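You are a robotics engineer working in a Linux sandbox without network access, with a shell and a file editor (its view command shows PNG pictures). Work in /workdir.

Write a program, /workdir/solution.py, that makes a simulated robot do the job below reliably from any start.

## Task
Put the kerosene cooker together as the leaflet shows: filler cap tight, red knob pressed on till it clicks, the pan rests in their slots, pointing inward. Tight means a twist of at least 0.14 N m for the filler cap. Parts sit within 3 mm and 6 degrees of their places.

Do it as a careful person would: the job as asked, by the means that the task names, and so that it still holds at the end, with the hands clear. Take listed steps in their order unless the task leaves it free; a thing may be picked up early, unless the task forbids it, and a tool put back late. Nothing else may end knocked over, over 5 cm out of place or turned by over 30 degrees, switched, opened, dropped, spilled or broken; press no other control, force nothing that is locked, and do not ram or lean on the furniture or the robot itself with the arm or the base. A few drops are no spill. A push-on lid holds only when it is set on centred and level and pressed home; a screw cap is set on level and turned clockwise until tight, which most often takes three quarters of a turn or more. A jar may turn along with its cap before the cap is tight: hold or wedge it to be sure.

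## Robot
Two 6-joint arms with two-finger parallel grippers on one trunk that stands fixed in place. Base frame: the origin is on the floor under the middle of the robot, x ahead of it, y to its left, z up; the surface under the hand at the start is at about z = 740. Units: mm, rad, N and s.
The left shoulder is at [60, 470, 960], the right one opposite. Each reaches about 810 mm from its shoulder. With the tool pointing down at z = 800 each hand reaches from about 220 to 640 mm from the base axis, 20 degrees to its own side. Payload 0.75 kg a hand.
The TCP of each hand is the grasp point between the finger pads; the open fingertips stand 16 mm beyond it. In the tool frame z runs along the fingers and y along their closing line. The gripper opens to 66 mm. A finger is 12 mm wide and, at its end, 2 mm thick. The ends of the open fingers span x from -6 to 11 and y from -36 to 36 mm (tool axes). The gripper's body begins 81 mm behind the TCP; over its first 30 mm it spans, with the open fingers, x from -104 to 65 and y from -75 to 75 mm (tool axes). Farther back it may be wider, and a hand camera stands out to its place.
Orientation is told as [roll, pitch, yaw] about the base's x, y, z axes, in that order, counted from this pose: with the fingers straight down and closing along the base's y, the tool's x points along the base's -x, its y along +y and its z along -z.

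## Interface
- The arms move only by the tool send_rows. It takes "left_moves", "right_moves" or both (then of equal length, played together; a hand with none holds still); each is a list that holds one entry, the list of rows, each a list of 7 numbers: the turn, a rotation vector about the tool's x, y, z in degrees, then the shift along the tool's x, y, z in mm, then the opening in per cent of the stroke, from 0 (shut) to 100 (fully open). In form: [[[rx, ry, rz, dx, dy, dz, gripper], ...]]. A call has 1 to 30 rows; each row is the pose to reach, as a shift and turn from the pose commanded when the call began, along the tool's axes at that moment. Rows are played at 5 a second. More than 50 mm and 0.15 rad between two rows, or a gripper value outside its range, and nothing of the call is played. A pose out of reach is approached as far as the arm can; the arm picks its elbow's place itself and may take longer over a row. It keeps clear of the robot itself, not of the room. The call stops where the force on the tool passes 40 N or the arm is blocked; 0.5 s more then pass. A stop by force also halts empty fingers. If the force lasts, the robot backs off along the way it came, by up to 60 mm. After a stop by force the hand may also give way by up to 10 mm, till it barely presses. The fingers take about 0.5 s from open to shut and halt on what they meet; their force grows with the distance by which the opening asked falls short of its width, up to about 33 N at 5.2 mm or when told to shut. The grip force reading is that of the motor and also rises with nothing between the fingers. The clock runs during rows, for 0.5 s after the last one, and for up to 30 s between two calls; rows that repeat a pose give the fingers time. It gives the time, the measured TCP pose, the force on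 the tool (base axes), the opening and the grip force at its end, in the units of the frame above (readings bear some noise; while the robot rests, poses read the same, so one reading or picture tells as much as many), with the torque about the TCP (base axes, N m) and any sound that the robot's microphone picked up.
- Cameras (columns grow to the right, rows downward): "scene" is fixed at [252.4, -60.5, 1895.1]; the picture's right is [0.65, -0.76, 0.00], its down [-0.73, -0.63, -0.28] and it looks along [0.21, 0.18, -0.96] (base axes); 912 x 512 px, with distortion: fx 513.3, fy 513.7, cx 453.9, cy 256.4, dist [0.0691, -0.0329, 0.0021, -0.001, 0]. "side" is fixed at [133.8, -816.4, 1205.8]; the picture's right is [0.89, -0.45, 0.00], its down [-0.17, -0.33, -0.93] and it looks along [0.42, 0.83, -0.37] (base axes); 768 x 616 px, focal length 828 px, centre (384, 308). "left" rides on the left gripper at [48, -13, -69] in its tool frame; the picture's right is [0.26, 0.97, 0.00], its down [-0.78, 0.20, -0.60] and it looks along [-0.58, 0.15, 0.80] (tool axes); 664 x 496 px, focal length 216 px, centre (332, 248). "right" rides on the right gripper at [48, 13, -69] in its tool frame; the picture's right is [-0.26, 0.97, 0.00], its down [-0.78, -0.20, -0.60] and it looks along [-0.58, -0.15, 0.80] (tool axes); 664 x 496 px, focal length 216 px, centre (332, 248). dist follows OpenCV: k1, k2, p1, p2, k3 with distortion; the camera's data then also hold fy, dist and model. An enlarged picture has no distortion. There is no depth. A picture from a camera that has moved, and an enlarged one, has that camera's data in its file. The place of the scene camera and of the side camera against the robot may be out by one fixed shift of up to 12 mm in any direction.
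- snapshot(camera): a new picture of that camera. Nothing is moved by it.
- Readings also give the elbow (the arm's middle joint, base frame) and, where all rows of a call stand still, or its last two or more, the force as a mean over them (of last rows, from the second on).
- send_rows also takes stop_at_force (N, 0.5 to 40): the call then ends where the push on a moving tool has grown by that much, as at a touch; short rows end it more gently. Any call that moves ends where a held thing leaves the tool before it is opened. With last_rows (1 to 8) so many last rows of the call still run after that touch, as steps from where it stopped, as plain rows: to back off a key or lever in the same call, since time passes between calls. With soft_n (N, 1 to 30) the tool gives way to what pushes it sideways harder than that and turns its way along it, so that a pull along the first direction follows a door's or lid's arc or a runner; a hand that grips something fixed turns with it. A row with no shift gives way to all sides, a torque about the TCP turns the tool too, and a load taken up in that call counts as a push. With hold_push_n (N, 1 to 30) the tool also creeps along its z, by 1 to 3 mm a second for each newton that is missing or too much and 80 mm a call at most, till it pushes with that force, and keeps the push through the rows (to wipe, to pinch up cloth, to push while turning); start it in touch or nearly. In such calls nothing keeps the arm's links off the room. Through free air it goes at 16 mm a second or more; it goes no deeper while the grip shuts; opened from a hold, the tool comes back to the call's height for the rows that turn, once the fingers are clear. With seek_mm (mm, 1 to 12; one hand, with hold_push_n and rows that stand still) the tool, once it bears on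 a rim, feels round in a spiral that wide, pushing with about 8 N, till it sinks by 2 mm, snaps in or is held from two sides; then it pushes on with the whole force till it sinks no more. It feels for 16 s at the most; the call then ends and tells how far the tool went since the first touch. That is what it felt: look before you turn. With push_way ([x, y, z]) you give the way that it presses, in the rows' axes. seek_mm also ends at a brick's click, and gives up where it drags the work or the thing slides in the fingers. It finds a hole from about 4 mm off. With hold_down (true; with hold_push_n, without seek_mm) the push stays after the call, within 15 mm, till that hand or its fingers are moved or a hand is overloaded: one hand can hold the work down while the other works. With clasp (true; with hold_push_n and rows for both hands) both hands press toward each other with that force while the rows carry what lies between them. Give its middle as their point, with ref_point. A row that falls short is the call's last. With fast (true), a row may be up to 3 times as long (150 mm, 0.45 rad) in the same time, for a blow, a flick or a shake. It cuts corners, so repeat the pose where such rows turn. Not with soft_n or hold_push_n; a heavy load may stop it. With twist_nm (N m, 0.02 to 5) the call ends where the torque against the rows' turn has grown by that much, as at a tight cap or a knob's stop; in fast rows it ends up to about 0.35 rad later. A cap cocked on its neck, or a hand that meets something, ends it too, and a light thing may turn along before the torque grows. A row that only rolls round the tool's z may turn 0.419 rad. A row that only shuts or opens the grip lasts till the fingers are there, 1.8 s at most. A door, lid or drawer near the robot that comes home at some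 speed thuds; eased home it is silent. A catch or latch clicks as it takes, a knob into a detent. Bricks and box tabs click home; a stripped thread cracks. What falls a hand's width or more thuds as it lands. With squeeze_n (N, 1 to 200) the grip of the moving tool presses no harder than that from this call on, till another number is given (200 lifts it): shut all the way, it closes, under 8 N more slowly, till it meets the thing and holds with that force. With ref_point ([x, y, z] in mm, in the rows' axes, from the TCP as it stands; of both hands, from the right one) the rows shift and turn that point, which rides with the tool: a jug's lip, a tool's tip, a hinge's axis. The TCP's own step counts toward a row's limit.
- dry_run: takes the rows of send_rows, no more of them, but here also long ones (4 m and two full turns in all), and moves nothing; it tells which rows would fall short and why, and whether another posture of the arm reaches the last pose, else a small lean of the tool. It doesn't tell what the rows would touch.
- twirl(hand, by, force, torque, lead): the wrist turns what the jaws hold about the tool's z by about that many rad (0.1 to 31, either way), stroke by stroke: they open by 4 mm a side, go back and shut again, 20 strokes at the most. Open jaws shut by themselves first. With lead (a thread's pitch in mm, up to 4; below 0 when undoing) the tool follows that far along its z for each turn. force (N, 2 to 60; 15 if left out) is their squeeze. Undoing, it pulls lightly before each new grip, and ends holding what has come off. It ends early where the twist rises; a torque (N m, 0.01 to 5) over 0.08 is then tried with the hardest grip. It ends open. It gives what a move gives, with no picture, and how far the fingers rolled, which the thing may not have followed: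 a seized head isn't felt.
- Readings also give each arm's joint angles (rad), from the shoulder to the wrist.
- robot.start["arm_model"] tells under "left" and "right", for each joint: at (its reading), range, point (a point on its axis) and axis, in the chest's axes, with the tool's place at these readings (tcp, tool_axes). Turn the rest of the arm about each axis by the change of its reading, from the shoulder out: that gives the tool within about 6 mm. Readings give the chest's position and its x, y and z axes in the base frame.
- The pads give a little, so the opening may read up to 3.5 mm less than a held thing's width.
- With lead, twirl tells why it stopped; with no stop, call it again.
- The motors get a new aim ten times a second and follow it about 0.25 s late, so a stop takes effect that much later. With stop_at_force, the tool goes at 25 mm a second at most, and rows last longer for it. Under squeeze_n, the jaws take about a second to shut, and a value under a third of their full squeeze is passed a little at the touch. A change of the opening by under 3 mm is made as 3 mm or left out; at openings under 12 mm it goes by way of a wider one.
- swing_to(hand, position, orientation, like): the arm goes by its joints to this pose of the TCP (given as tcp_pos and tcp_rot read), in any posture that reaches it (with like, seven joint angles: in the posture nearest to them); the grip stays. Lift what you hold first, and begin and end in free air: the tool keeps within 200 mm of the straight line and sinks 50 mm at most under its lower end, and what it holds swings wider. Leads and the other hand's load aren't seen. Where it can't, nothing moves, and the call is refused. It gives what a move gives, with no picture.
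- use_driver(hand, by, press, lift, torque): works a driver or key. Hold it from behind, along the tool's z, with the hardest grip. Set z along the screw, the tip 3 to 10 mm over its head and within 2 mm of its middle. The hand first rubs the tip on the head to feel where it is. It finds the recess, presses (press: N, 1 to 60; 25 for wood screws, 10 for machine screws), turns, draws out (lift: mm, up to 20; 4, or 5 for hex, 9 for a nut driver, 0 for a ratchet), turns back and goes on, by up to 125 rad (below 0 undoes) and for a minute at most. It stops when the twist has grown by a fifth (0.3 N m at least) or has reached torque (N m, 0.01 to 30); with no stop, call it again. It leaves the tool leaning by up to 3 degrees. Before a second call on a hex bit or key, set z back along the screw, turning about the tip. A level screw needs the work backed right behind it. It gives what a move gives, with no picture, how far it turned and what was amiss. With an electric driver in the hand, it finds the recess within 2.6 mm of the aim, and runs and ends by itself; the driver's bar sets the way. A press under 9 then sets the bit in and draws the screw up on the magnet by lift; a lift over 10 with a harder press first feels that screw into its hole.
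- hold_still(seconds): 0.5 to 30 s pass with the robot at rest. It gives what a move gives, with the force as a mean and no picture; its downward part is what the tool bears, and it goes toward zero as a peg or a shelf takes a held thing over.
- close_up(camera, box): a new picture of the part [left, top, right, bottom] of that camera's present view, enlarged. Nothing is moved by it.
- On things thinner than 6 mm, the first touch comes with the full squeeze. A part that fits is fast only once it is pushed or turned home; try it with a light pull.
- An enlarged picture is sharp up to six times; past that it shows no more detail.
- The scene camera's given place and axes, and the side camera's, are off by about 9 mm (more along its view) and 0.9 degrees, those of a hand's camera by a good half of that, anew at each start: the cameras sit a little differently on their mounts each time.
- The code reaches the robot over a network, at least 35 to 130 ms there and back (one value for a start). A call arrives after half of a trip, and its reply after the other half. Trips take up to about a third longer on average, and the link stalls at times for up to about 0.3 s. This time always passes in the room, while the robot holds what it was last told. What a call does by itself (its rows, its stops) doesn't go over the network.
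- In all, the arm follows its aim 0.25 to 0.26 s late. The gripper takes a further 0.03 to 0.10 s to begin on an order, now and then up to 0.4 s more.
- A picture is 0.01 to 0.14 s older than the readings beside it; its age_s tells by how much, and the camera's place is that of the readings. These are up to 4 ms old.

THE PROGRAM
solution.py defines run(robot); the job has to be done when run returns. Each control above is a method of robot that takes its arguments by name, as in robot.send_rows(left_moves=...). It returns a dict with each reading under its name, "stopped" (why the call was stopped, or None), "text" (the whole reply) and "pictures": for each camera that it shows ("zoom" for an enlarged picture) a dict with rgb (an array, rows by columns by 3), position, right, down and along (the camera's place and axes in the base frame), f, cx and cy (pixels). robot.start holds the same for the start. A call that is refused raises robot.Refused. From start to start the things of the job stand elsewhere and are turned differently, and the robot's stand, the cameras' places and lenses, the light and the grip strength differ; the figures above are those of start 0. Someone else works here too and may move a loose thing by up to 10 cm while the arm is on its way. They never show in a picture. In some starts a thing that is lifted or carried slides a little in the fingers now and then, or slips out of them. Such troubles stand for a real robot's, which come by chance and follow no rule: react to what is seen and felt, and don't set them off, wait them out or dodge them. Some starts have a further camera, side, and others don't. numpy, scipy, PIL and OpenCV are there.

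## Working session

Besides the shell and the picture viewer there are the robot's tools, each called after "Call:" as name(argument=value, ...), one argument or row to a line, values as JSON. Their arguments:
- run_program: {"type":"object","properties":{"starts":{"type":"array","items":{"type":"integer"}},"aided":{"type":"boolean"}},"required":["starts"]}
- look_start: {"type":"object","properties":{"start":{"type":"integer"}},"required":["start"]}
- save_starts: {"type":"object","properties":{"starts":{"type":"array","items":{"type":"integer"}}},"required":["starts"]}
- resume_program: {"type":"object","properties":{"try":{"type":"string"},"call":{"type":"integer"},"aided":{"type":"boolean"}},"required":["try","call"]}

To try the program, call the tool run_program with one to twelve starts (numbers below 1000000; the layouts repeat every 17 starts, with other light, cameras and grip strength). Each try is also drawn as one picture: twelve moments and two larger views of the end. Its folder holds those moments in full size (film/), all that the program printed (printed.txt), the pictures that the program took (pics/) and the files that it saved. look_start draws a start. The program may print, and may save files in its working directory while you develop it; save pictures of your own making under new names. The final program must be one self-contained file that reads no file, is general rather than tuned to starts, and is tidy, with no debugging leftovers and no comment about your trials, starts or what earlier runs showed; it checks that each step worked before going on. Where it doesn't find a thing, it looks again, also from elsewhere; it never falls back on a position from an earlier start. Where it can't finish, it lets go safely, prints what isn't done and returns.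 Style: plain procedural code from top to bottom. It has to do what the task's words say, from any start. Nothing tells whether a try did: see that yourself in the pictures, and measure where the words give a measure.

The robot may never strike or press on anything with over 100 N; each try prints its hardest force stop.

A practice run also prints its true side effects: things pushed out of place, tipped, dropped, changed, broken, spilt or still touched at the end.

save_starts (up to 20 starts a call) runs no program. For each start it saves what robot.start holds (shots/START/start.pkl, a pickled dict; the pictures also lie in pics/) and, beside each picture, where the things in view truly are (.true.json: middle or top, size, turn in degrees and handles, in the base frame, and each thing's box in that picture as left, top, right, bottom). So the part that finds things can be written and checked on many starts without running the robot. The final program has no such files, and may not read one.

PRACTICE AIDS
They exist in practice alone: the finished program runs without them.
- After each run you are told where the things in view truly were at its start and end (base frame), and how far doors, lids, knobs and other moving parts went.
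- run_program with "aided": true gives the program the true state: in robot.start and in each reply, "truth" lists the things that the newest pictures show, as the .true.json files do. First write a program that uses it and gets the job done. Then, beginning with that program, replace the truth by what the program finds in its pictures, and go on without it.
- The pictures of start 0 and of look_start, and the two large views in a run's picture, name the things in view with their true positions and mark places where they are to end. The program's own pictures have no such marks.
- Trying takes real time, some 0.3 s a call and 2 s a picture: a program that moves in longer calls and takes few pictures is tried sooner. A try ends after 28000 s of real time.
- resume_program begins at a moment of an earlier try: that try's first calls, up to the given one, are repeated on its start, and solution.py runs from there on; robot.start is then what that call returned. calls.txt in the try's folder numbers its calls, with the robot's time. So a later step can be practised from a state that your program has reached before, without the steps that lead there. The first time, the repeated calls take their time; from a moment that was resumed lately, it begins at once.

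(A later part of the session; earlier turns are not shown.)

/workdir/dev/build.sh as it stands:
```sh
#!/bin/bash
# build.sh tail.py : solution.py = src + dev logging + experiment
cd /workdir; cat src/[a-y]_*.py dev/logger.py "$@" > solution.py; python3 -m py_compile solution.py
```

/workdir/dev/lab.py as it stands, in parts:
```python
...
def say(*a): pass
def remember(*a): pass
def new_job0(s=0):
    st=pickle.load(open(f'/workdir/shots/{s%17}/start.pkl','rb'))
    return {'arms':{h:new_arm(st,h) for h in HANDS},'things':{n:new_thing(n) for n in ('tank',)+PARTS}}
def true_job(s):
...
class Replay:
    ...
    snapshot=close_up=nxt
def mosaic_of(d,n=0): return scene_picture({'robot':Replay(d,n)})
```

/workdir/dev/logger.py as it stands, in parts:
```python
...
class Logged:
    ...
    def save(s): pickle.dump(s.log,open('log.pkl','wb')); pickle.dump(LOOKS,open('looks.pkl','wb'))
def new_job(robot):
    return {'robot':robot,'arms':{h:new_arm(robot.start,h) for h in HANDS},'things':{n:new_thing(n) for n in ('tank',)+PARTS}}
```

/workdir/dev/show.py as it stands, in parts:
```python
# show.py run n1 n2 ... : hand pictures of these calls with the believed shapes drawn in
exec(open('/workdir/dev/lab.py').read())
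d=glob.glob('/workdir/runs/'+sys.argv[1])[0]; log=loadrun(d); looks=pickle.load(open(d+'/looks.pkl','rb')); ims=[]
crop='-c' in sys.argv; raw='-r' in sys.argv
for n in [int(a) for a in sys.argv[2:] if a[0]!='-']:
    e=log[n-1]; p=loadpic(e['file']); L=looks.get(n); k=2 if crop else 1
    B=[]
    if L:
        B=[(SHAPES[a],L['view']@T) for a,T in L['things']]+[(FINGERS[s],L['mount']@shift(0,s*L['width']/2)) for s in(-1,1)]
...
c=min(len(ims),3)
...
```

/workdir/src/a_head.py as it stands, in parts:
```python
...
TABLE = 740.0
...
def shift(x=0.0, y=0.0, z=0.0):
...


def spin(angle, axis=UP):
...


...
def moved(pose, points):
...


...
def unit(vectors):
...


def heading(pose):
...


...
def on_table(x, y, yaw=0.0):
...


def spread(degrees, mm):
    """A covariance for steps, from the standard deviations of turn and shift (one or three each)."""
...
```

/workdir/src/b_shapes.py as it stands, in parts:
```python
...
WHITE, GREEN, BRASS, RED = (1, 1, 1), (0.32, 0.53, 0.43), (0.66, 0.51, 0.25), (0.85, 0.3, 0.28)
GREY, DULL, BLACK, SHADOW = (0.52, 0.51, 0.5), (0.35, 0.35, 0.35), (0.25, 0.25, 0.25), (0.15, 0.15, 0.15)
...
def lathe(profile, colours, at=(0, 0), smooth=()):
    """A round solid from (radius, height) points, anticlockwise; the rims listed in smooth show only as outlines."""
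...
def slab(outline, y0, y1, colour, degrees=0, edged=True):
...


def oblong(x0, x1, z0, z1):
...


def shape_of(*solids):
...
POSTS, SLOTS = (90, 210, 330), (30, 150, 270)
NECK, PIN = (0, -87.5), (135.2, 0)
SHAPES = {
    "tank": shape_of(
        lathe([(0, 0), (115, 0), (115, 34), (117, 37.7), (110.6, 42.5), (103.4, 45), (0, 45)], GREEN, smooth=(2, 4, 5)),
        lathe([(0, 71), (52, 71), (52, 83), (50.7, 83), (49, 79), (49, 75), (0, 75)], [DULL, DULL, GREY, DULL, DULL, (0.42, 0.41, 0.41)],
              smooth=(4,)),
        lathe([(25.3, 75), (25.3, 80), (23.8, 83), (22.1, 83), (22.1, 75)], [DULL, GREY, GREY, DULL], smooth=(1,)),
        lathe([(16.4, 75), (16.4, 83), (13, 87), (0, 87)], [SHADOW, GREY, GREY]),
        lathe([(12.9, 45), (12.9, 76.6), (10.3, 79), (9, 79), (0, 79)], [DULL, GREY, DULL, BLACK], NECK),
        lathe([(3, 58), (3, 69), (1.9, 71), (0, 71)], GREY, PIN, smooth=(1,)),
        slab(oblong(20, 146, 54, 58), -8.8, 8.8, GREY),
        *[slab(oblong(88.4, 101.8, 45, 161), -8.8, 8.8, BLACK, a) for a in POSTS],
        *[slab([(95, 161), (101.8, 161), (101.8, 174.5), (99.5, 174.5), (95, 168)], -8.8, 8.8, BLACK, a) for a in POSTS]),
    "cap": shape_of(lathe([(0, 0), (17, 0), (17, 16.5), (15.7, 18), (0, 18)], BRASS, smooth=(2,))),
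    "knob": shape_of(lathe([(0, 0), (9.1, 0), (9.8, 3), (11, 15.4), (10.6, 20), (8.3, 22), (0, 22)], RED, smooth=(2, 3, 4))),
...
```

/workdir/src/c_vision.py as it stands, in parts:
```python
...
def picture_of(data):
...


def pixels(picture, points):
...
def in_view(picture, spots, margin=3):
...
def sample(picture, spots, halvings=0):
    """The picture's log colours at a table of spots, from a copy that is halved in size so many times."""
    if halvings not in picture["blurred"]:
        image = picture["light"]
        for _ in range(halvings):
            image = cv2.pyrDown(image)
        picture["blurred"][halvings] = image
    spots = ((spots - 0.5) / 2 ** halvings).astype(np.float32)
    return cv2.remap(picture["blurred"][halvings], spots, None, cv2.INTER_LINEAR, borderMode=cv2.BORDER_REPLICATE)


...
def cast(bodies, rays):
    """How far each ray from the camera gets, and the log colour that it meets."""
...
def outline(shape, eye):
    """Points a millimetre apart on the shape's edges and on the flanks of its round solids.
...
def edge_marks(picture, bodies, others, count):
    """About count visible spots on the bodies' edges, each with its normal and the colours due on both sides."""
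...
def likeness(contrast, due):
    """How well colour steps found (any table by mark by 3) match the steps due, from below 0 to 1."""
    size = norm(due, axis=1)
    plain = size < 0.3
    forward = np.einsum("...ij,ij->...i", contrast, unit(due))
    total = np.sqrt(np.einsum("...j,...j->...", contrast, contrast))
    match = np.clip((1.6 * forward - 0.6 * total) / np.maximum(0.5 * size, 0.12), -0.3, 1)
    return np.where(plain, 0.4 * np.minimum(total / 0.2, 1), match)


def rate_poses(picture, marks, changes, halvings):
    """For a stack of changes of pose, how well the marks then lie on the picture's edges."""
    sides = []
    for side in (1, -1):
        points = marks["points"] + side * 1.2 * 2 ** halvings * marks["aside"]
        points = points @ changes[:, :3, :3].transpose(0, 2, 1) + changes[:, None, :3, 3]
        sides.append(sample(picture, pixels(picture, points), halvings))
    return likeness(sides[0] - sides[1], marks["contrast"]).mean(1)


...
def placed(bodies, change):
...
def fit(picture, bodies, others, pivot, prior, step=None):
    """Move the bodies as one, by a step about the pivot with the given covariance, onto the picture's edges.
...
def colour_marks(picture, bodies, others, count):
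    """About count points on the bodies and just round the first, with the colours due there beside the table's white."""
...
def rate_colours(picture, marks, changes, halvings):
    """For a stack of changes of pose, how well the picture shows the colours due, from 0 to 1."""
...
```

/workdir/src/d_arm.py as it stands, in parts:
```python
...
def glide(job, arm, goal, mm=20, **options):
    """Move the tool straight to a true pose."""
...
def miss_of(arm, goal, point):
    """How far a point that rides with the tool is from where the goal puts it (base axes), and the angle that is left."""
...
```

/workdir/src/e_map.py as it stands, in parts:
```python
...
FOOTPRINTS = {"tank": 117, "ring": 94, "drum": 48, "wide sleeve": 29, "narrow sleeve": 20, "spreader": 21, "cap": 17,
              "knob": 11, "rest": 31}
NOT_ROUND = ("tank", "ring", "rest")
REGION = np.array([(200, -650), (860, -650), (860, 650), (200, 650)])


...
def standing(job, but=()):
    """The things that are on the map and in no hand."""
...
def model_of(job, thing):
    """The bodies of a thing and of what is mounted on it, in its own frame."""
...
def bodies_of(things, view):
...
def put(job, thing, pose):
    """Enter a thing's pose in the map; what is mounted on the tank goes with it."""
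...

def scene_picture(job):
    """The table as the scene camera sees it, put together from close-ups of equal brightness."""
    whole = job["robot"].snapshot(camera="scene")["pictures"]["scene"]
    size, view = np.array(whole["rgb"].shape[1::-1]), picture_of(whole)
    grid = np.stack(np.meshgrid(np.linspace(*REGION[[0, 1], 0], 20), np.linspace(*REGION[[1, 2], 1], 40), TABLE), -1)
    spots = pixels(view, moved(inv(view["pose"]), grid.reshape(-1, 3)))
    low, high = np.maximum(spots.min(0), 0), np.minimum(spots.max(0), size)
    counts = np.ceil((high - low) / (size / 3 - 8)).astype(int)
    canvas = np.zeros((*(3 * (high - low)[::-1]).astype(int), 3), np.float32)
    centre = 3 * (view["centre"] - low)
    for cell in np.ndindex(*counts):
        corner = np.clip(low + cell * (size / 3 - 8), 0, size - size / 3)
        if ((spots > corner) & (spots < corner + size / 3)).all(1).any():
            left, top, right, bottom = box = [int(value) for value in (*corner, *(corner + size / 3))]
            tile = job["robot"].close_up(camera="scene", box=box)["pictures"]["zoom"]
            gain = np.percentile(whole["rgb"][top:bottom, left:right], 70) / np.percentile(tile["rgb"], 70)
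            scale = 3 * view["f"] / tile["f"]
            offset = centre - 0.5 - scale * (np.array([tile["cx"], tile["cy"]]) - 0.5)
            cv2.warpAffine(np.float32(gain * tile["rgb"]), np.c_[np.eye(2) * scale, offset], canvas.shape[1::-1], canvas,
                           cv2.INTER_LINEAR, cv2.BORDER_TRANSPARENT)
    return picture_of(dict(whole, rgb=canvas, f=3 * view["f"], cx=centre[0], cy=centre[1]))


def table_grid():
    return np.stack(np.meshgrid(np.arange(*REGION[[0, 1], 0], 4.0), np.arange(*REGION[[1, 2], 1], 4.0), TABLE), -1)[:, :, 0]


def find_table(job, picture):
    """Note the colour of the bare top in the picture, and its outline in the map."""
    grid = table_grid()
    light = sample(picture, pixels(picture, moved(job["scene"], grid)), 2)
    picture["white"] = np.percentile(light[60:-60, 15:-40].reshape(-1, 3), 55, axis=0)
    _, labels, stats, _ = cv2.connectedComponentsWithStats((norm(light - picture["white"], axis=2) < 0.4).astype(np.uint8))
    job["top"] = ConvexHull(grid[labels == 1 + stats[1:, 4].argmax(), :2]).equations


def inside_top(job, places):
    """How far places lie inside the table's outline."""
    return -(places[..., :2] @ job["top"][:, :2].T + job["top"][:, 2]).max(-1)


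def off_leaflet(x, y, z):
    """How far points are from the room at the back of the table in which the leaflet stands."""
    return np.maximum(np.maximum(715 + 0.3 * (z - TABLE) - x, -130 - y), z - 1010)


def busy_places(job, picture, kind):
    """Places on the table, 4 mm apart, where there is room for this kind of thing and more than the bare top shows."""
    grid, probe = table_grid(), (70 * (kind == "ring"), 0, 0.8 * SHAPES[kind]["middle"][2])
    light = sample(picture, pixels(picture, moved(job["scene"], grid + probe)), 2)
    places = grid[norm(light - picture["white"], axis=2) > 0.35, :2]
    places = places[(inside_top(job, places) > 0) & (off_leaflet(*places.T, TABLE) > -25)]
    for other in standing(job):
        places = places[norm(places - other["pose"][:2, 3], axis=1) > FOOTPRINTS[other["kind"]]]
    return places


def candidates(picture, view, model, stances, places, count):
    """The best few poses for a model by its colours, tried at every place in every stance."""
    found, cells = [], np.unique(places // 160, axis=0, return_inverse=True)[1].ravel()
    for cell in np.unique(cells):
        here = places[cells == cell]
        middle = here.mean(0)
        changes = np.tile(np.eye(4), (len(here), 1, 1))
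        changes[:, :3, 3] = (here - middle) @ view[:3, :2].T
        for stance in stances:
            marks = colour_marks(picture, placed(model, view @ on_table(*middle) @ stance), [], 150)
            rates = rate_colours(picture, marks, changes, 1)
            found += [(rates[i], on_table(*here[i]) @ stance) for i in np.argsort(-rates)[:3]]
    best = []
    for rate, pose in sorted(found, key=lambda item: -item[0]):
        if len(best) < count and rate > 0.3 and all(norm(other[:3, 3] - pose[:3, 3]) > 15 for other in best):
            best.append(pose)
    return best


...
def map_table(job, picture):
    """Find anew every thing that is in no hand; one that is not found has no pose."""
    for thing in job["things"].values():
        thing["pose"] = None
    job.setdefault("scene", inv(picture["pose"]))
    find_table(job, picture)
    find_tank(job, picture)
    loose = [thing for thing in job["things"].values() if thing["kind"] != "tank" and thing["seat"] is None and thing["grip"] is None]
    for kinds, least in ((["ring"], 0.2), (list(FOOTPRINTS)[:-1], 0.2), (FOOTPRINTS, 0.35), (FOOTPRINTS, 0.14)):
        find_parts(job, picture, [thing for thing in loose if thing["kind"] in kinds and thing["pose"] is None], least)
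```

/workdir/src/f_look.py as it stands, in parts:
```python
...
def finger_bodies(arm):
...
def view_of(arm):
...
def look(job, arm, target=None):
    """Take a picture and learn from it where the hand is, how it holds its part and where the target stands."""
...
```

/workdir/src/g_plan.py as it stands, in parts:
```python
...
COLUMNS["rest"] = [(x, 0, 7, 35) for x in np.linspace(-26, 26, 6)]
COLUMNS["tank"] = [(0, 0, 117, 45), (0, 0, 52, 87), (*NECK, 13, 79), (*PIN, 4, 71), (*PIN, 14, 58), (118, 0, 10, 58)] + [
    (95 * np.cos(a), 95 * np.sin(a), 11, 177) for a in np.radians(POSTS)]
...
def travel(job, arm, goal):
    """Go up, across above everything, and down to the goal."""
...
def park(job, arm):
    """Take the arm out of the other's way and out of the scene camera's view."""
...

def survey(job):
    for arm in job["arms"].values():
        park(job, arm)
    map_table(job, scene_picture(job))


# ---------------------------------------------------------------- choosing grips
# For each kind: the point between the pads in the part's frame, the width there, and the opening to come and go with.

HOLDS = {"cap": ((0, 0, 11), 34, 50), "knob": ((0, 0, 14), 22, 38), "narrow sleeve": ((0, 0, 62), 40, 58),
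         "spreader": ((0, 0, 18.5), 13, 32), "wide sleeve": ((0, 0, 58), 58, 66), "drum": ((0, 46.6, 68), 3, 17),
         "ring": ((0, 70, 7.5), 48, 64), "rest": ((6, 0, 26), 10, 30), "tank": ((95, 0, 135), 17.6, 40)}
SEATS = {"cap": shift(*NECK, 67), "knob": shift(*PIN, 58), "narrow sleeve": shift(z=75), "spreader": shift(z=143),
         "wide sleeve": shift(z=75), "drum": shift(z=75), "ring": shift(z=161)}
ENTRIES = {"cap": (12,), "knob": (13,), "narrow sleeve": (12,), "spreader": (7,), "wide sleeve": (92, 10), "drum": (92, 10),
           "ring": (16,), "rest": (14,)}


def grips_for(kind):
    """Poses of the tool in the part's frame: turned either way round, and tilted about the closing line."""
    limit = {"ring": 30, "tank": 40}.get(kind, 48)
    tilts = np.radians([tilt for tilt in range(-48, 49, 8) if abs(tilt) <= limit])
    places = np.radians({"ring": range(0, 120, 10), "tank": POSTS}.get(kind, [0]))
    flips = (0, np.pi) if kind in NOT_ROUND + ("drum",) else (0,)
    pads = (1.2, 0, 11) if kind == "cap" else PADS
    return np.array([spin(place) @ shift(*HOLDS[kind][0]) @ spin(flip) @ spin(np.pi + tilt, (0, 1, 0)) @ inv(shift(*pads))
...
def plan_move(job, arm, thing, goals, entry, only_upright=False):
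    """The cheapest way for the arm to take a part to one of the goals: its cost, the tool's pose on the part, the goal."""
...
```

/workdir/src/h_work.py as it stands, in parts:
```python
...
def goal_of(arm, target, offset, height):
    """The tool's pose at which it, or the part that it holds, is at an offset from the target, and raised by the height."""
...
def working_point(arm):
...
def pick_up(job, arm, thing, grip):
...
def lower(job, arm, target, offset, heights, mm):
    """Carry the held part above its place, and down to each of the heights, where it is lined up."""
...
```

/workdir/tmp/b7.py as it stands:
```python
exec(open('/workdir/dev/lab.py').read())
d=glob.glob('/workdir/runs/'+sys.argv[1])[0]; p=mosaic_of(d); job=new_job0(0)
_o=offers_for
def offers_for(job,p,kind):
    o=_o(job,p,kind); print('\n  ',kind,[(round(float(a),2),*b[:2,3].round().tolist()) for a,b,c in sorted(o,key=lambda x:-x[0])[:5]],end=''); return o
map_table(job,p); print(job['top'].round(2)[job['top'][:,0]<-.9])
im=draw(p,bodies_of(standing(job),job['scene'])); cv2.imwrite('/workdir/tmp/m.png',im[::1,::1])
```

View /workdir/tmp/m.png

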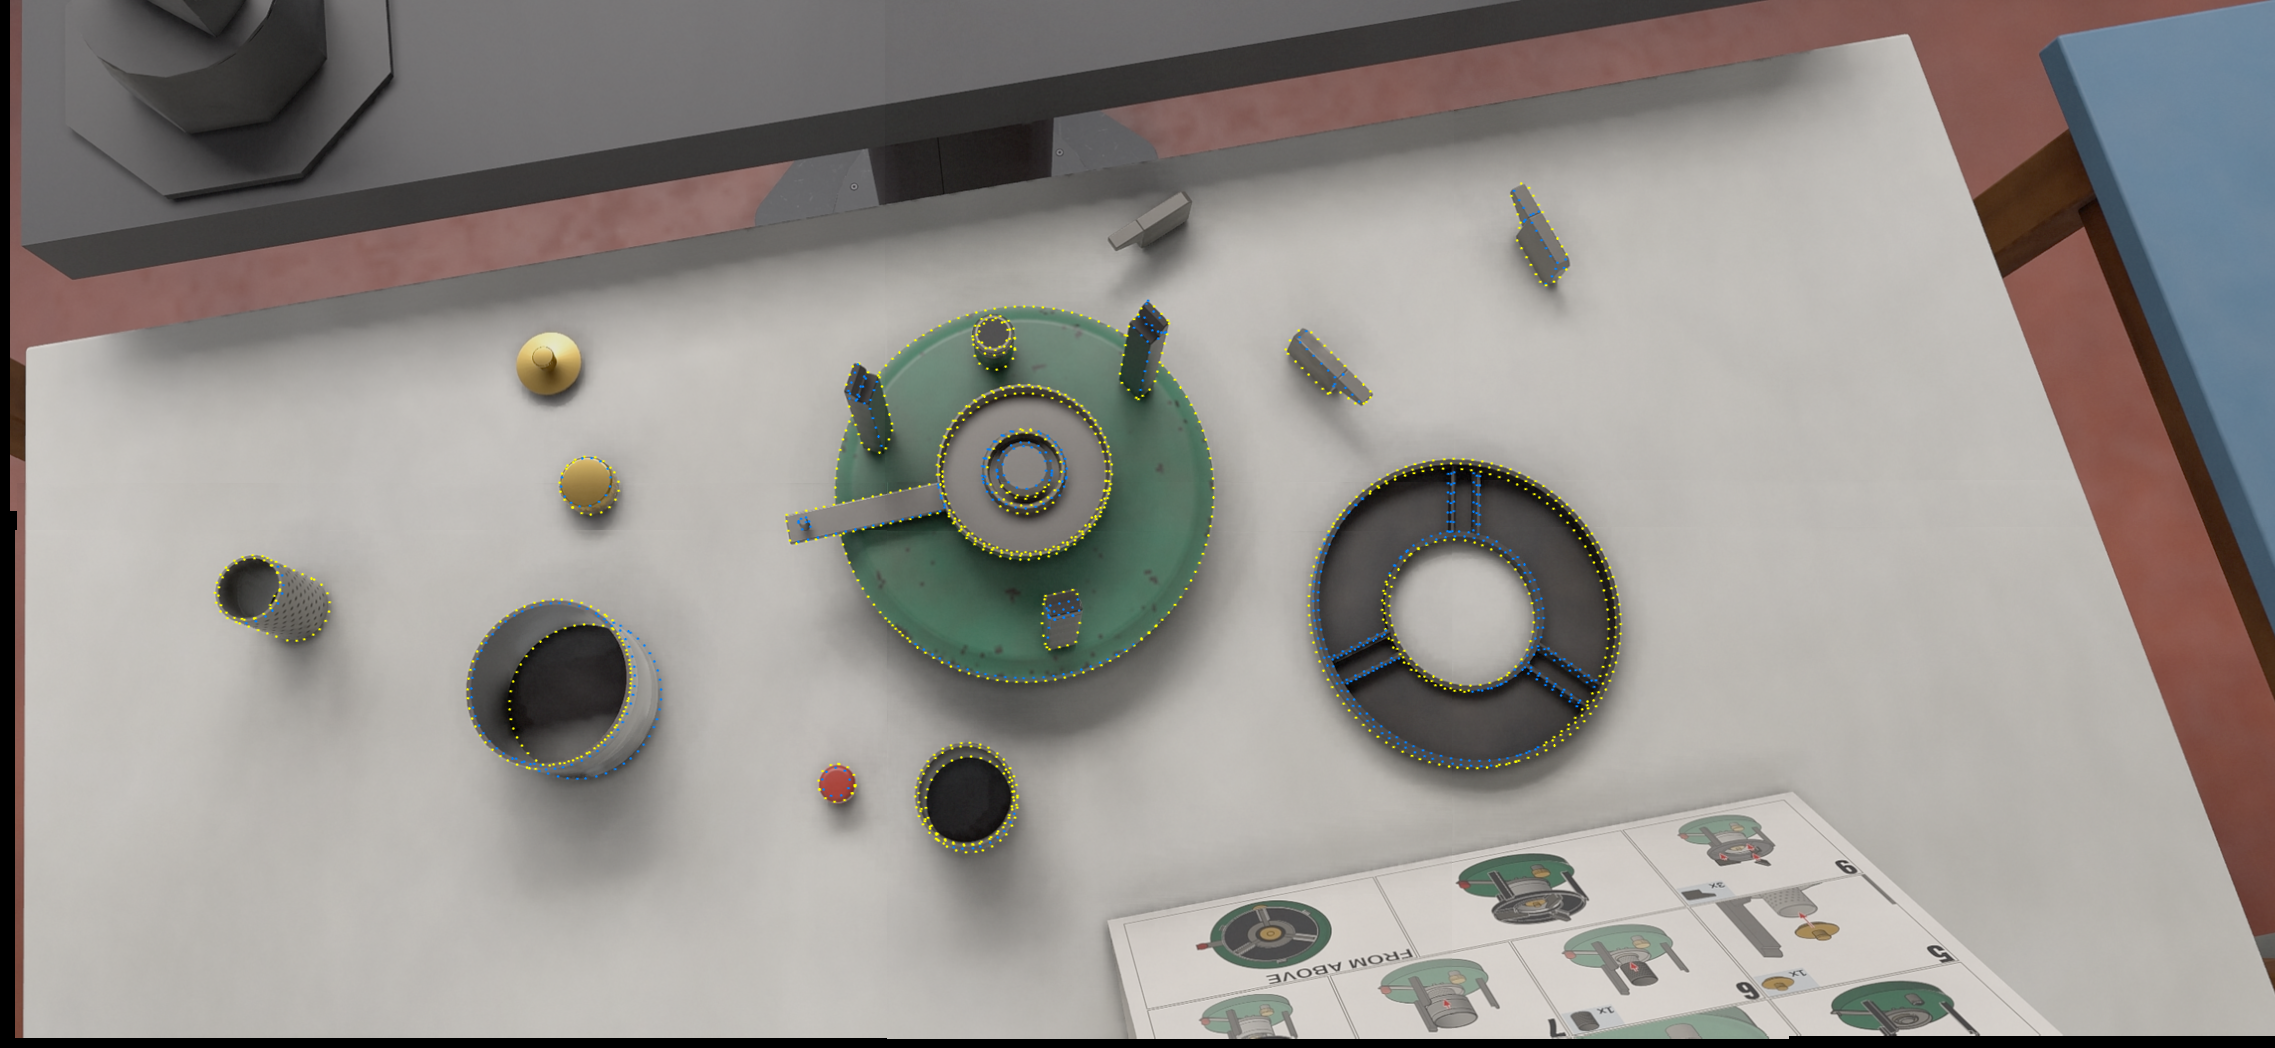

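```bash
cd /workdir && python3 - <<'EOF'
c=open('src/c_vision.py').read()
c=c.replace('''    size = norm(due, axis=1)
    plain = size < 0.3
''','''    dimming = np.minimum(1.6 * due.std(1, keepdims=True), 0.75)
    contrast, due = [steps - dimming * steps.mean(-1, keepdims=True) for steps in (contrast, due)]
    size = norm(due, axis=1)
    plain = size < 0.3
''').replace('''match the steps due, from below 0 to 1."""''','''match the steps due, from below 0 to 1.

    Where the hue is to change, brightness counts little, since metal shines.
    """''')
open('src/c_vision.py','w').write(c)
b=open('src/b_shapes.py').read()
old=b[b.index('    "tank": shape_of('):b.index('    "cap": shape_of')]
new='''    "tank": shape_of(
        lathe([(0, 0), (115, 0), (115, 37), (117, 40.7), (110.6, 45.5), (103.4, 48), (0, 48)], GREEN, smooth=(2, 4, 5)),
        lathe([(0, 74), (52, 74), (52, 86), (50.7, 86), (49, 82), (49, 79), (0, 79)], [DULL, DULL, GREY, DULL, DULL, (0.42, 0.41, 0.41)],
              smooth=(4,)),
        lathe([(25.3, 79), (25.3, 83), (23.8, 86), (22.1, 86), (22.1, 79)], [DULL, GREY, GREY, DULL], smooth=(1,)),
        lathe([(16.4, 79), (16.4, 86), (13, 90), (0, 90)], [SHADOW, GREY, GREY]),
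        lathe([(12.9, 48), (12.9, 79.6), (10.3, 82), (9, 82), (0, 82)], [DULL, GREY, DULL, BLACK], NECK),
        lathe([(3, 61), (3, 72), (1.9, 74), (0, 74)], GREY, PIN, smooth=(1,)),
        slab(oblong(20, 146, 57, 61), -8.8, 8.8, GREY),
        *[slab(oblong(88.4, 101.8, 48, 164), -8.8, 8.8, BLACK, a) for a in POSTS],
        *[slab([(95, 164), (101.8, 164), (101.8, 177), (99.5, 177), (95, 171)], -8.8, 8.8, BLACK, a) for a in POSTS]),
'''
open('src/b_shapes.py','w').write(b.replace(old,new))
g=open('src/g_plan.py').read()
g=g.replace('[(0, 0, 117, 45), (0, 0, 52, 87), (*NECK, 13, 79), (*PIN, 4, 71), (*PIN, 14, 58), (118, 0, 10, 58)]','[(0, 0, 117, 48), (0, 0, 52, 90), (*NECK, 13, 82), (*PIN, 4, 74), (*PIN, 14, 61), (118, 0, 10, 61)]')
g=g.replace('''shift(*NECK, 67), "knob": shift(*PIN, 58), "narrow sleeve": shift(z=75), "spreader": shift(z=143),
         "wide sleeve": shift(z=75), "drum": shift(z=75), "ring": shift(z=161)}''','''shift(*NECK, 70), "knob": shift(*PIN, 61), "narrow sleeve": shift(z=79), "spreader": shift(z=147),
         "wide sleeve": shift(z=79), "drum": shift(z=79), "ring": shift(z=164)}''')
open('src/g_plan.py','w').write(g)
e=open('src/e_map.py').read()
e=e.replace('''            marks = colour_marks(picture, placed(model, view @ on_table(*middle) @ stance), [], 150)
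            rates = rate_colours(picture, marks, changes, 1)
''','''            bodies = placed(model, view @ on_table(*middle) @ stance)
            rates = rate_colours(picture, colour_marks(picture, bodies, [], 150), changes, 1)
            rates += 0.5 * rate_poses(picture, edge_marks(picture, bodies[:1], [], 50), changes, 2)
''')
e=e.replace("(FOOTPRINTS, 0.35), (FOOTPRINTS, 0.14))","(FOOTPRINTS, 0.35), (FOOTPRINTS, 0.2))")
open('src/e_map.py','w').write(e)
c=open('src/c_vision.py').read()
c=c.replace('''    return likeness(sides[0] - sides[1], marks["contrast"]).mean(1)''','''    return likeness(sides[0] - sides[1], marks["contrast"]).sum(1) / max(len(marks["points"]), 12)''')
c=c.replace('''    spots = ((spots - 0.5) / 2 ** halvings).astype(np.float32)
''','''    if not spots.size:
        return np.zeros(spots.shape[:2] + (3,), np.float32)
    spots = ((spots - 0.5) / 2 ** halvings).astype(np.float32)
''')
open('src/c_vision.py','w').write(c)
EOF
time python3 tmp/b7.py 012_start15; python3 tmp/b6.py | head -12
```

```text
tank 0.45

   ring [(0.52, 555.0, 244.0)]ring 0.52 [555. 244.]; 
   cap [(0.47, 377.0, -283.0), (0.21, 293.0, -304.0), (0.05, 594.0, -151.0), (0.02, 293.0, -316.0)]
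   drum [(0.29, 508.0, -305.0), (0.06, 495.0, -326.0), (0.04, 263.0, 87.0), (0.03, 615.0, -59.0)]
   knob [(0.48, 588.0, -154.0), (0.07, 379.0, -288.0), (0.07, 299.0, -308.0), (0.04, 719.0, 367.0)]
   narrow sleeve [(0.48, 420.0, -474.0), (0.09, 719.0, 232.0), (0.09, 612.0, -87.0), (0.05, 309.0, 105.0)]
   spreader [(0.42, 291.0, -301.0), (0.15, 371.0, -282.0), (0.07, 292.0, -317.0), (0.03, 578.0, -150.0)]
   wide sleeve [(0.3, 612.0, -78.0), (0.07, 430.0, -473.0), (0.05, 507.0, -326.0), (0.04, 278.0, 97.0)]narrow sleeve 0.48 [ 420. -474.]; knob 0.48 [ 588. -154.]; cap 0.47 [ 377. -283.]; spreader 0.42 [ 291. -301.]; wide sleeve 0.3 [612. -78.]; drum 0.29 [ 508. -305.]; 
   rest [(0.52, 392.0, 196.0), (0.5, 326.0, 353.0), (0.45, 325.0, 353.0), (0.31, 325.0, 352.0), (0.31, 393.0, 196.0)]rest 1 0.52 [392. 196.]; rest 2 0.5 [326. 353.]; 
   rest [(0.14, 725.0, -14.0), (0.14, 726.0, -14.0), (0.11, 460.0, -299.0), (0.1, 438.0, -465.0), (0.1, 441.0, -465.0)][[ -1.     0.   224.  ]
 [ -1.     0.   225.89]]
27 others [-0.08 -0.02 -0.38  0.98  1.14 -3.63] [0.   0.66 0.   0.66 0.2  0.   0.71 0.   0.39] [  0. 405.   0. 366.  44.   0. 265.   0. 138.]
   tank [ 0.08 -0.03  0.33 -0.97 -1.32  0.93] 0.7659748149604533
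   sleeve [435.6  -23.36 914.57] 0.6972250533819109
32 others [-0.13  0.1  -0.09  1.06  1.03 -2.93] [0.   0.69 0.   0.9  0.79 0.   0.57 0.   0.37] [  0. 446.   0. 183.  83.   0. 168.   0. 138.]
   tank [ 0.25 -0.05  0.03 -0.81 -0.96  0.19] 0.7068506609132748
   sleeve [421.67 -18.31 873.33] 0.6804247421179117
40 others [-0.05  0.05 -0.13  0.44  0.56 -2.8 ] [0.   0.71 0.   0.85 0.85 0.   0.62 0.   0.41] [  0. 386.   0. 174.  62.   0. 173.   0. 134.]
   tank [ 0.22  0.06  0.1  -0.32 -0.61  0.02] 0.7163884095716433
   sleeve [421.92 -16.75 855.23] 0.6931632467067975
43 others [-0.18  0.14 -0.08  1.22  1.21 -2.8 ] [0.   0.68 0.   0.78 0.81 0.   0.89 0.   0.49] [  0. 433.   0. 529.  74.   0.  39.   0. 138.]
   tank [ 0.33 -0.03  0.03 -0.86 -0.98  0.04] 0.7307021193713731
   sleeve [422.24 -15.8  854.1 ] 0.6973972265480004
real	0m23.005s
user	0m23.889s
sys	0m0.313s
```

```bash
cd /workdir && python3 - <<'EOF'
e=open('src/e_map.py').read()
i=e.index('def scene_picture')
e=e[:i]+'''def table_grid():
    return np.stack(np.meshgrid(np.arange(200, 860, 4.0), np.arange(-650, 650, 4.0), TABLE), -1)[:, :, 0]


def enlarged_picture(job, camera, view=None):
    """The table as a camera sees it, three times as large, put together from close-ups of equal brightness."""
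    whole = job["robot"].snapshot(camera=camera)["pictures"][camera]
    size, plain = np.array(whole["rgb"].shape[1::-1]), picture_of(whole)
    view = inv(plain["pose"]) if view is None else view
    spots = pixels(plain, moved(view, table_grid()[::4, ::4].reshape(-1, 3)))
    canvas = np.zeros((*(3 * size[::-1]), 3), np.float32)
    for cell in np.ndindex(3, 3):
        left, top, right, bottom = box = [int(value) for edge in (0.01, 0.35) for value in (0.32 * np.array(cell) + edge) * size]
        if ((spots > box[:2]) & (spots < box[2:])).all(1).sum() > 40:
            tile = job["robot"].close_up(camera=camera, box=box)["pictures"]["zoom"]
            gain = np.percentile(whole["rgb"][top:bottom, left:right], 70) / np.percentile(tile["rgb"], 70)
            scale = 3 * plain["f"] / tile["f"]
            offset = 3 * plain["centre"] - 0.5 - scale * (np.array([tile["cx"], tile["cy"]]) - 0.5)
            cv2.warpAffine(np.float32(gain * tile["rgb"]), np.c_[np.eye(2) * scale, offset], canvas.shape[1::-1], canvas,
                           cv2.INTER_LINEAR, cv2.BORDER_TRANSPARENT)
    picture = picture_of(dict(whole, rgb=canvas, f=3 * plain["f"], cx=3 * whole["cx"], cy=3 * whole["cy"]))
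    spots = pixels(picture, moved(view, table_grid()[40:-40, 15:-40]))
    return dict(picture, view=view, fingers=[], white=np.percentile(sample(picture, spots, 2)[in_view(picture, spots)], 60, axis=0))


def find_top(job, picture):
    """Note the outline of the table top."""
    grid = table_grid()
    light = sample(picture, pixels(picture, moved(picture["view"], grid)), 2)
    _, labels, stats, _ = cv2.connectedComponentsWithStats((norm(light - picture["white"], axis=2) < 0.5).astype(np.uint8))
    job["top"] = ConvexHull(grid[labels == 1 + stats[1:, 4].argmax(), :2]).equations


def inside_top(job, places):
    """How far places lie inside the table's outline."""
    return -(places[..., :2] @ job["top"][:, :2].T + job["top"][:, 2]).max(-1)


def off_leaflet(x, y, z):
    """How far points are from the room at the back of the table in which the leaflet stands."""
    return np.maximum(np.maximum(715 + 0.3 * (z - TABLE) - x, -130 - y), z - 1010)


def busy_places(job, picture, kind):
    """Places on the table, 4 mm apart, where there is room for this kind of thing and more than the bare top shows."""
    grid = table_grid()
    probes = moved(picture["view"], grid + (70 * (kind == "ring"), 0, 0.8 * SHAPES[kind]["middle"][2]))
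    spots = pixels(picture, probes)
    busy = (norm(sample(picture, spots, 2) - picture["white"], axis=2) > 0.6).astype(np.uint8)
    busy = (cv2.dilate(busy, np.ones((3, 3))) > 0) & in_view(picture, spots, 30) & (off_leaflet(*grid.T).T > 0)
    for other in standing(job):
        busy &= norm(grid[..., :2] - other["pose"][:2, 3], axis=2) > FOOTPRINTS[other["kind"]]
    hidden = np.isfinite(cast(picture["fingers"] + bodies_of(standing(job), picture["view"]), unit(probes[busy]))[0])
    return grid[busy][~hidden & (inside_top(job, grid[busy]) > 0), :2]


def candidates(picture, model, stances, places, count):
    """The best few poses for a model, tried at every place in every stance."""
    found, cells, view = [], np.unique(places // 120, axis=0, return_inverse=True)[1].ravel(), picture["view"]
    for cell in np.unique(cells):
        here = places[cells == cell]
        middle = here.mean(0)
        changes = np.tile(np.eye(4), (len(here), 1, 1))
        changes[:, :3, 3] = (here - middle) @ view[:3, :2].T
        for stance in stances:
            bodies = placed(model, view @ on_table(*middle) @ stance)
            rates = rate_colours(picture, colour_marks(picture, bodies, [], 120), changes, 1)
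            if rates.max() > 0.35:
                best = np.argsort(-rates)[:60]
                rates = rates[best] + 0.5 * rate_poses(picture, edge_marks(picture, bodies[:1], [], 50), changes[best], 2)
                found += [(rates[i], on_table(*here[best[i]]) @ stance) for i in np.argsort(-rates)[:3]]
    best = []
    for _, pose in sorted(found, key=lambda item: -item[0]):
        if len(best) < count and all(norm(other[:3, 3] - pose[:3, 3]) > 18 for other in best):
            best.append(pose)
    return best


def best_turn(picture, model, pose):
    """The turn about its own axis at which a model with a round outline fits best."""
    body = picture["view"] @ pose
    body = fit(picture, placed(model, body), [], body, spread(0, (4, 4, 6)))["change"] @ body
    angles = np.radians(np.arange(0, 360, 4))
    rates = [rate_poses(picture, edge_marks(picture, placed(model, body @ spin(a)), [], 400), np.eye(4)[None], 2)[0] for a in angles]
    return on_table(*(inv(picture["view"]) @ body)[:2, 3], angles[np.argmax(rates)])


def judge(job, picture, model, pose, prior):
    """Fit a model to the picture from this pose; gives how sure its place is, and the fitted pose."""
    view = picture["view"]
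    others = picture["fingers"] + bodies_of(standing(job), view)
    result = fit(picture, placed(model, view @ pose), others, view @ shift(*moved(pose, model[0][0]["middle"])), prior)
    body = result["change"] @ view @ pose
    colours = rate_colours(picture, colour_marks(picture, placed(model, body), others, 600), np.eye(4)[None], 1)[0]
    return colours * result["score"] * min(result["length"].sum() / 60, 1), inv(view) @ body


def find_tank(job, picture):
    """Find the tank; as it stands upright on the table, it also tells the camera's height and tilt."""
    tank = job["things"]["tank"]
    model = model_of(job, tank)
    tried = [judge(job, picture, model, best_turn(picture, model, pose), spread((1, 1, 5), (3, 3, 10)))
             for pose in candidates(picture, model, [np.eye(4)], busy_places(job, picture, "tank"), 2)]
    score, pose = max(tried, key=lambda item: item[0], default=(0, None))
    say("\\ntank %.2f" % score)  # DEBUG
    if score > 0.2:
        put(job, tank, on_table(*pose[:2, 3], heading(pose)))
        picture["view"] = picture["view"] @ pose @ inv(tank["pose"])


def offers_for(job, picture, kind):
    """Poses on the table at which this kind of part may be, each with how sure it is."""
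    model = [(SHAPES[kind], np.eye(4))]
    stances = [spin(angle) for angle in np.radians(np.arange(0, 360, 15 if kind == "rest" else 360))]
    poses = candidates(picture, model, stances, busy_places(job, picture, kind), {"ring": 1, "rest": 6}.get(kind, 3))
    if kind == "ring":
        poses = [best_turn(picture, model, pose) for pose in poses]
    if kind == "rest":
        poses += [pose @ spin(np.pi) for pose in poses]
    return [(*judge(job, picture, model, pose, spread((0, 0, 6 * (kind in NOT_ROUND)), (3, 3, 0))), kind) for pose in poses]


def missing_parts(job):
    return [thing for thing in job["things"].values()
            if thing["kind"] != "tank" and thing["pose"] is None and thing["seat"] is None and thing["grip"] is None]


def find_parts(job, picture, kinds, least):
    """Give each missing part of these kinds the surest pose that no other thing takes up."""
    kinds = sorted({thing["kind"] for thing in missing_parts(job)} & set(kinds))
    offers = [offer for kind in kinds for offer in offers_for(job, picture, kind)]
    for score, pose, kind in sorted(offers, key=lambda offer: -offer[0]):
        thing = next((thing for thing in missing_parts(job) if thing["kind"] == kind), None)
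        free = all(norm(other["pose"][:2, 3] - pose[:2, 3]) > max(FOOTPRINTS[other["kind"]], FOOTPRINTS[kind]) for other in standing(job))
        if score > least and thing and free:
            say(thing["name"], "%.2f" % score, pose[:2, 3].round())  # DEBUG
            put(job, thing, pose)


def find_missing(job, picture):
    """Search a picture for what is not on the map, first for the things that are hardest to mistake."""
    if job["things"]["tank"]["pose"] is None:
        find_tank(job, picture)
    for kinds, least in ((["ring"], 0.2), (set(SHAPES) - {"rest"}, 0.25), (["rest"], 0.35), (SHAPES, 0.19)):
        find_parts(job, picture, kinds, least)


'''
e=e.replace('REGION = np.array([(200, -650), (860, -650), (860, 650), (200, 650)])\n','')
open('src/e_map.py','w').write(e)
g=open('src/g_plan.py').read()
i=g.index('def survey'); j=g.index('# ---------------------------------------------------------------- choosing grips')
g=g[:i]+'''def survey(job):
    """Find anew every thing that is in no hand, with the scene camera."""
    for arm in job["arms"].values():
        park(job, arm)
    picture = enlarged_picture(job, "scene", job["scene"])
    for thing in job["things"].values():
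        thing["pose"] = None
    find_top(job, picture)
    find_missing(job, picture)
    job["scene"] = picture["view"]


def search_from_above(job, thing):
    """Sweep the table with the hand cameras till the thing is found."""
    for arm in sorted(job["arms"].values(), key=lambda arm: (arm["hand"] == "left") != (thing["kind"] in ("ring", "rest"))):
        side = np.sign(arm["shoulder"][1])
        for x, y, yaw in ((260, 100, 0.6), (290, 330, 0.3), (460, 400, 0.2), (450, 170, 0.5)):
            if thing["pose"] is None:
                travel(job, arm, shift(x, side * y, 1000) @ spin(-side * yaw) @ spin(np.pi, (0, 1, 0)))
                look(job, arm)
                find_missing(job, dict(enlarged_picture(job, arm["hand"], view_of(arm)), fingers=finger_bodies(arm)))
        park(job, arm)


'''+g[j:]
open('src/g_plan.py','w').write(g)
l=open('dev/logger.py').read().replace("return {'robot':robot,","return {'robot':robot,'scene':None,")
open('dev/logger.py','w').write(l)
l=open('dev/lab.py').read().replace("return scene_picture({'robot':Replay(d,n)})","return enlarged_picture({'robot':Replay(d,n)},'scene')").replace("return {'arms':","return {'scene':None,'arms':")
open('dev/lab.py','w').write(l)
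EOF
cat > dev/x3.py <<'EOF'
import traceback
def tr(robot,word):
    return [(t['centre'],t['yaw'],t['tilt'],t['foot_top_z']) for t in robot.truth or [] if word in t['name']]
def rep(robot,r):
    say({k:v for k,v in r.items() if k not in('pictures','text','truth') and not k.startswith(('left','chest')) and 'joint' not in k and 'elbow' not in k})
def run(robot):
    robot=Logged(robot); job=new_job(robot)
    try:
        survey(job); arm=job['arms']['right']; tank=job['things']['tank']
        for th in missing_parts(job): search_from_above(job,th)
        name='cap'; th=job['things'][name]
        goals=[tank['pose']@SEATS[name]@spin(a) for a in (np.radians(d) for d in (0,180))]
        plan=plan_move(job,arm,th,goals,ENTRIES[name][0],True); say('cost',plan['cost'])
        seat=inv(tank['pose'])@plan['goal']; th['pose']=plan['start']
        pick_up(job,arm,th,plan['grip'])
        lower(job,arm,tank,seat,[18],1.0); say('\nREADY',robot.n,arm['joints'])
        glide(job,arm,goal_of(arm,tank,seat,-3),4); look(job,arm,tank); say('down',miss_of(arm,goal_of(arm,tank,seat,0),working_point(arm)),tr(robot,'filler')); rep(robot,arm['reply'])
        say('\nDOWN',robot.n)
    except Exception: traceback.print_exc()
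    robot.save()
EOF
dev/build.sh dev/x3.py
```

```text
(no output)
```

Call:
run_program(
  starts=[15],
  aided=true,
)

```text
start 15: the program ran to its end; ended at 79 s after 51 calls; force stops 0; side effects: stove cap is still touched; picture: runs/013_start15/film.png
truly, at the start (base frame, mm): kerosene cooker tank middle [423.0, -32.0, 829.0], turned -88.0 degrees; narrow flame sleeve middle [410.0, -480.0, 777.0], turned -166.0 degrees; flame spreader middle [281.0, -307.0, 752.0], turned -54.0 degrees; wide flame sleeve middle [599.0, -83.0, 775.0], turned -5.0 degrees; heat drum middle [497.0, -309.0, 780.0], turned -62.0 degrees; cooker top ring middle [541.0, 239.0, 749.0], turned -105.0 degrees; pan rest middle [379.0, 190.0, 757.0], turned -148.0 degrees; pan rest middle [261.0, 96.0, 757.0], turned 114.0 degrees; pan rest middle [311.0, 346.0, 757.0], turned 15.0 degrees; filler cap middle [366.0, -289.0, 749.0], turned -179.0 degrees; wick lever knob middle [577.0, -159.0, 751.0], turned -5.0 degrees
truly, at the end (base frame, mm): kerosene cooker tank middle [424.0, -31.0, 828.0], turned -88.0 degrees; narrow flame sleeve middle [410.0, -480.0, 777.0], turned -166.0 degrees; flame spreader middle [281.0, -307.0, 752.0], turned -54.0 degrees; wide flame sleeve middle [599.0, -83.0, 775.0], turned -5.0 degrees; heat drum middle [497.0, -309.0, 780.0], turned -62.0 degrees; cooker top ring middle [541.0, 239.0, 749.0], turned -105.0 degrees; pan rest middle [379.0, 190.0, 757.0], turned -148.0 degrees; pan rest middle [261.0, 96.0, 757.0], turned 114.0 degrees; pan rest middle [311.0, 346.0, 757.0], turned 15.0 degrees; filler cap middle [335.0, -20.0, 827.0], turned -102.0 degrees; wick lever knob middle [577.0, -159.0, 751.0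], turned -5.0 degrees
```

```bash
cd /workdir && cat runs/013_start15/said.txt | cut -c1-700
```

```text
tank 0.44 | ring 0.52 [555. 244.] | knob 0.51 [ 588. -154.] | narrow sleeve 0.50 [ 420. -474.] | cap 0.47 [ 377. -283.] | spreader 0.42 [ 291. -301.] | wide sleeve 0.31 [612. -78.] | drum 0.29 [ 508. -304.] | rest 1 0.60 [326. 353.] | rest 2 0.55 [392. 196.] | 
look 12 | fingers [0.9 1. ] [-0.2 -0.3 -0.5 -3.3  3.1  1.9] | tank 10 0.81 3450 [-0.2  0.6 -2.9  5.6 -9.6  0.1] | rest 3 0.48 [273. 104.] | cost 2.007087842091152 | 
look 25 | fingers [1.  0.9] [ 0.4 -0.2 -0.1 -4.3 -2.1  6.5] | tank 10 0.69 862 [ -1.6   4.3   1.5  11.  -10.8  -2. ] | cap 1 0.54 300 [-0.  -0.   0.   1.5  0.2  0.1] | 
look 28 | fingers [1. 1.] [ 0.2 -0.1  0.1 -0.   0.2  0.2] | tank 10 0.76 967 [-0.2 -0.2 -0.2  0.9 -0.4  1.2] | cap 1 0.66 319 [ 0.  -0.  -0.  -1.  -0.3  0.8] | miss [ 0.1 -2.9 -1.5] 0.3 | 
look 30 | fingers [1. 1.] [ 0.1 -0.   0.  -0.   0.1  0.1] | tank 10 0.78 977 [ 0.1 -0.2 -0.1  0.4  0.1 -0.1] | cap 1 0.71 328 [ 0.  -0.  -0.  -0.4 -0.1  0.6] | miss [-0.2 -1.4 -1.3] 0.6 | 
look 35 | fingers [1. 1.] [ 0.  -0.   0.   0.   0.   0.1] | tank 10 0.79 615 [-0.1 -0.2 -0.2  0.4 -0.4 -0.9] | cap 1 0.84 384 [ 0.  -0.  -0.  -0.3  0.1  0.9] | miss [ 0.2 -0.4  0.3] 0.4 | width 32.5 | 
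look 38 | grip 0.82 [ 0.2  0.3 -0.  -0.6  0.2 -0.5] | tank 10 0.74 898 [-0.   0.1  0.   0.2  0.4 -0.2] | 
look 40 | grip 0.75 [-1.   0.6  0.   0.1 -0.   0.2] | knob 9 0.75 676 [-0.1 -0.  -0.5  0.8 -1.2  2.7] | tank 1 0.72 3768 [ 0.3  0.2  0.3 -2.   1.4 -0.2] | 
look 46 | grip 0.75 [-0.3 -0.5  0.  -0.1 -0.  -0.1] | knob 9 0.64 362 [-0.1  0.2 -0.1  0.4  0.5  0.7] | tank 1 0.72 3659 [ 0.  -0.   0.  -0.2 -0.6 -0.3] | miss [-1.2 -1.   0.4] 0.7 | 
look 49 | grip 0.74 [-0.2  0.1 -0.   0.1  0.1 -0.2] | knob 9 0.63 383 [-0.   0.  -0.   0.1  0.1  0.2] | tank 1 0.74 3618 [ 0.1 -0.1  0.  -0.1 -0.2 -0.3] | miss [-0.1 -0.5  0.2] 0.2 | 
READY 49 [ 1.  -0.6  0.9  0.   1.3 -0.6] | 
look 51 | grip 0.73 [-0.2  0.9  0.   1.8 -0.2 -0.4] | knob 9 0.61 357 [-0.   0.   0.1  0.4  0.1  0.1] | tank 1 0.72 3302 [-0.  -0.   0.2 -1.5 -0.7 -0.2] | down (array([ 0.5, -0.1, -6.8]), np.float64(0.011083881901081899)) [([335.0, -20.0, 827.0], -102.0, 0, [818.0, 836.0])] | {'stopped': None, 't': 78.5, 'right_tcp_pos': [340.0, -27.1, 838.3], 'right_tcp_rot': [0.047, 0.014, 1.602], 'right_wrist_force': [-1.4, 0.3, 10.7], 'right_wrist_torque': [-0.13, 0.17, -0.04], 'right_grip_width': 32.6, 'right_finger_force': 32.1} | 
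DOWN 51 | 
```

```bash
cd /workdir
cat > dev/x4.py <<'EOF'
def tr(robot,word):
    return [(t['centre'],t['yaw'],t['tilt'],t['foot_top_z']) for t in robot.truth or [] if word in t['name']]
def run(robot):
    robot=Logged(robot)
    def rows(a,b,g,dz=0,n=None):
        n=n or int(abs(b-a)/6)+1
        return [[[0,0,(b-a)*(i+1)/n,0,0,dz*(i+1)/n,g] for i in range(n)]]
    def show(tag,r):
        robot.snapshot(camera='right')
        print(tag,r['stopped'],'roll %.2f'%r['right_joint angles'][6],r['right_tcp_pos'],r['right_wrist_force'],r['right_wrist_torque'],r['right_grip_width'],tr(robot,'filler'),tr(robot,'tank')[0][:2],[ (k,r[k]) for k in r if not k.startswith(('left','right','chest')) and k not in('pictures','text','truth','t','stopped')])
    r=robot.send_rows(right_moves=rows(0,0,0,-7)); show('up',r); zero=r['right_joint angles'][6]
    for k in range(9):
        at=np.degrees(r['right_joint angles'][6]-zero)
        r=robot.send_rows(right_moves=rows(at,35,0,0.5),twist_nm=0.25); show('turn',r)
        if r['stopped']: print(r['text'][:900]); break
        r=robot.send_rows(right_moves=rows(0,0,68))
        r=robot.send_rows(right_moves=rows(0,-70,68,n=9))
        r=robot.send_rows(right_moves=rows(0,0,0))
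    r=robot.hold_still(seconds=1); show('hold',r)
    r=robot.send_rows(right_moves=rows(0,0,68)); show('open',r)
    robot.save()
EOF
dev/build.sh dev/x4.py; sed -n 48,52p runs/013_start15/calls.txt
```

```text
48 76.4 s send_rows
49 76.5 s snapshot
50 78.5 s send_rows
51 78.6 s snapshot
```

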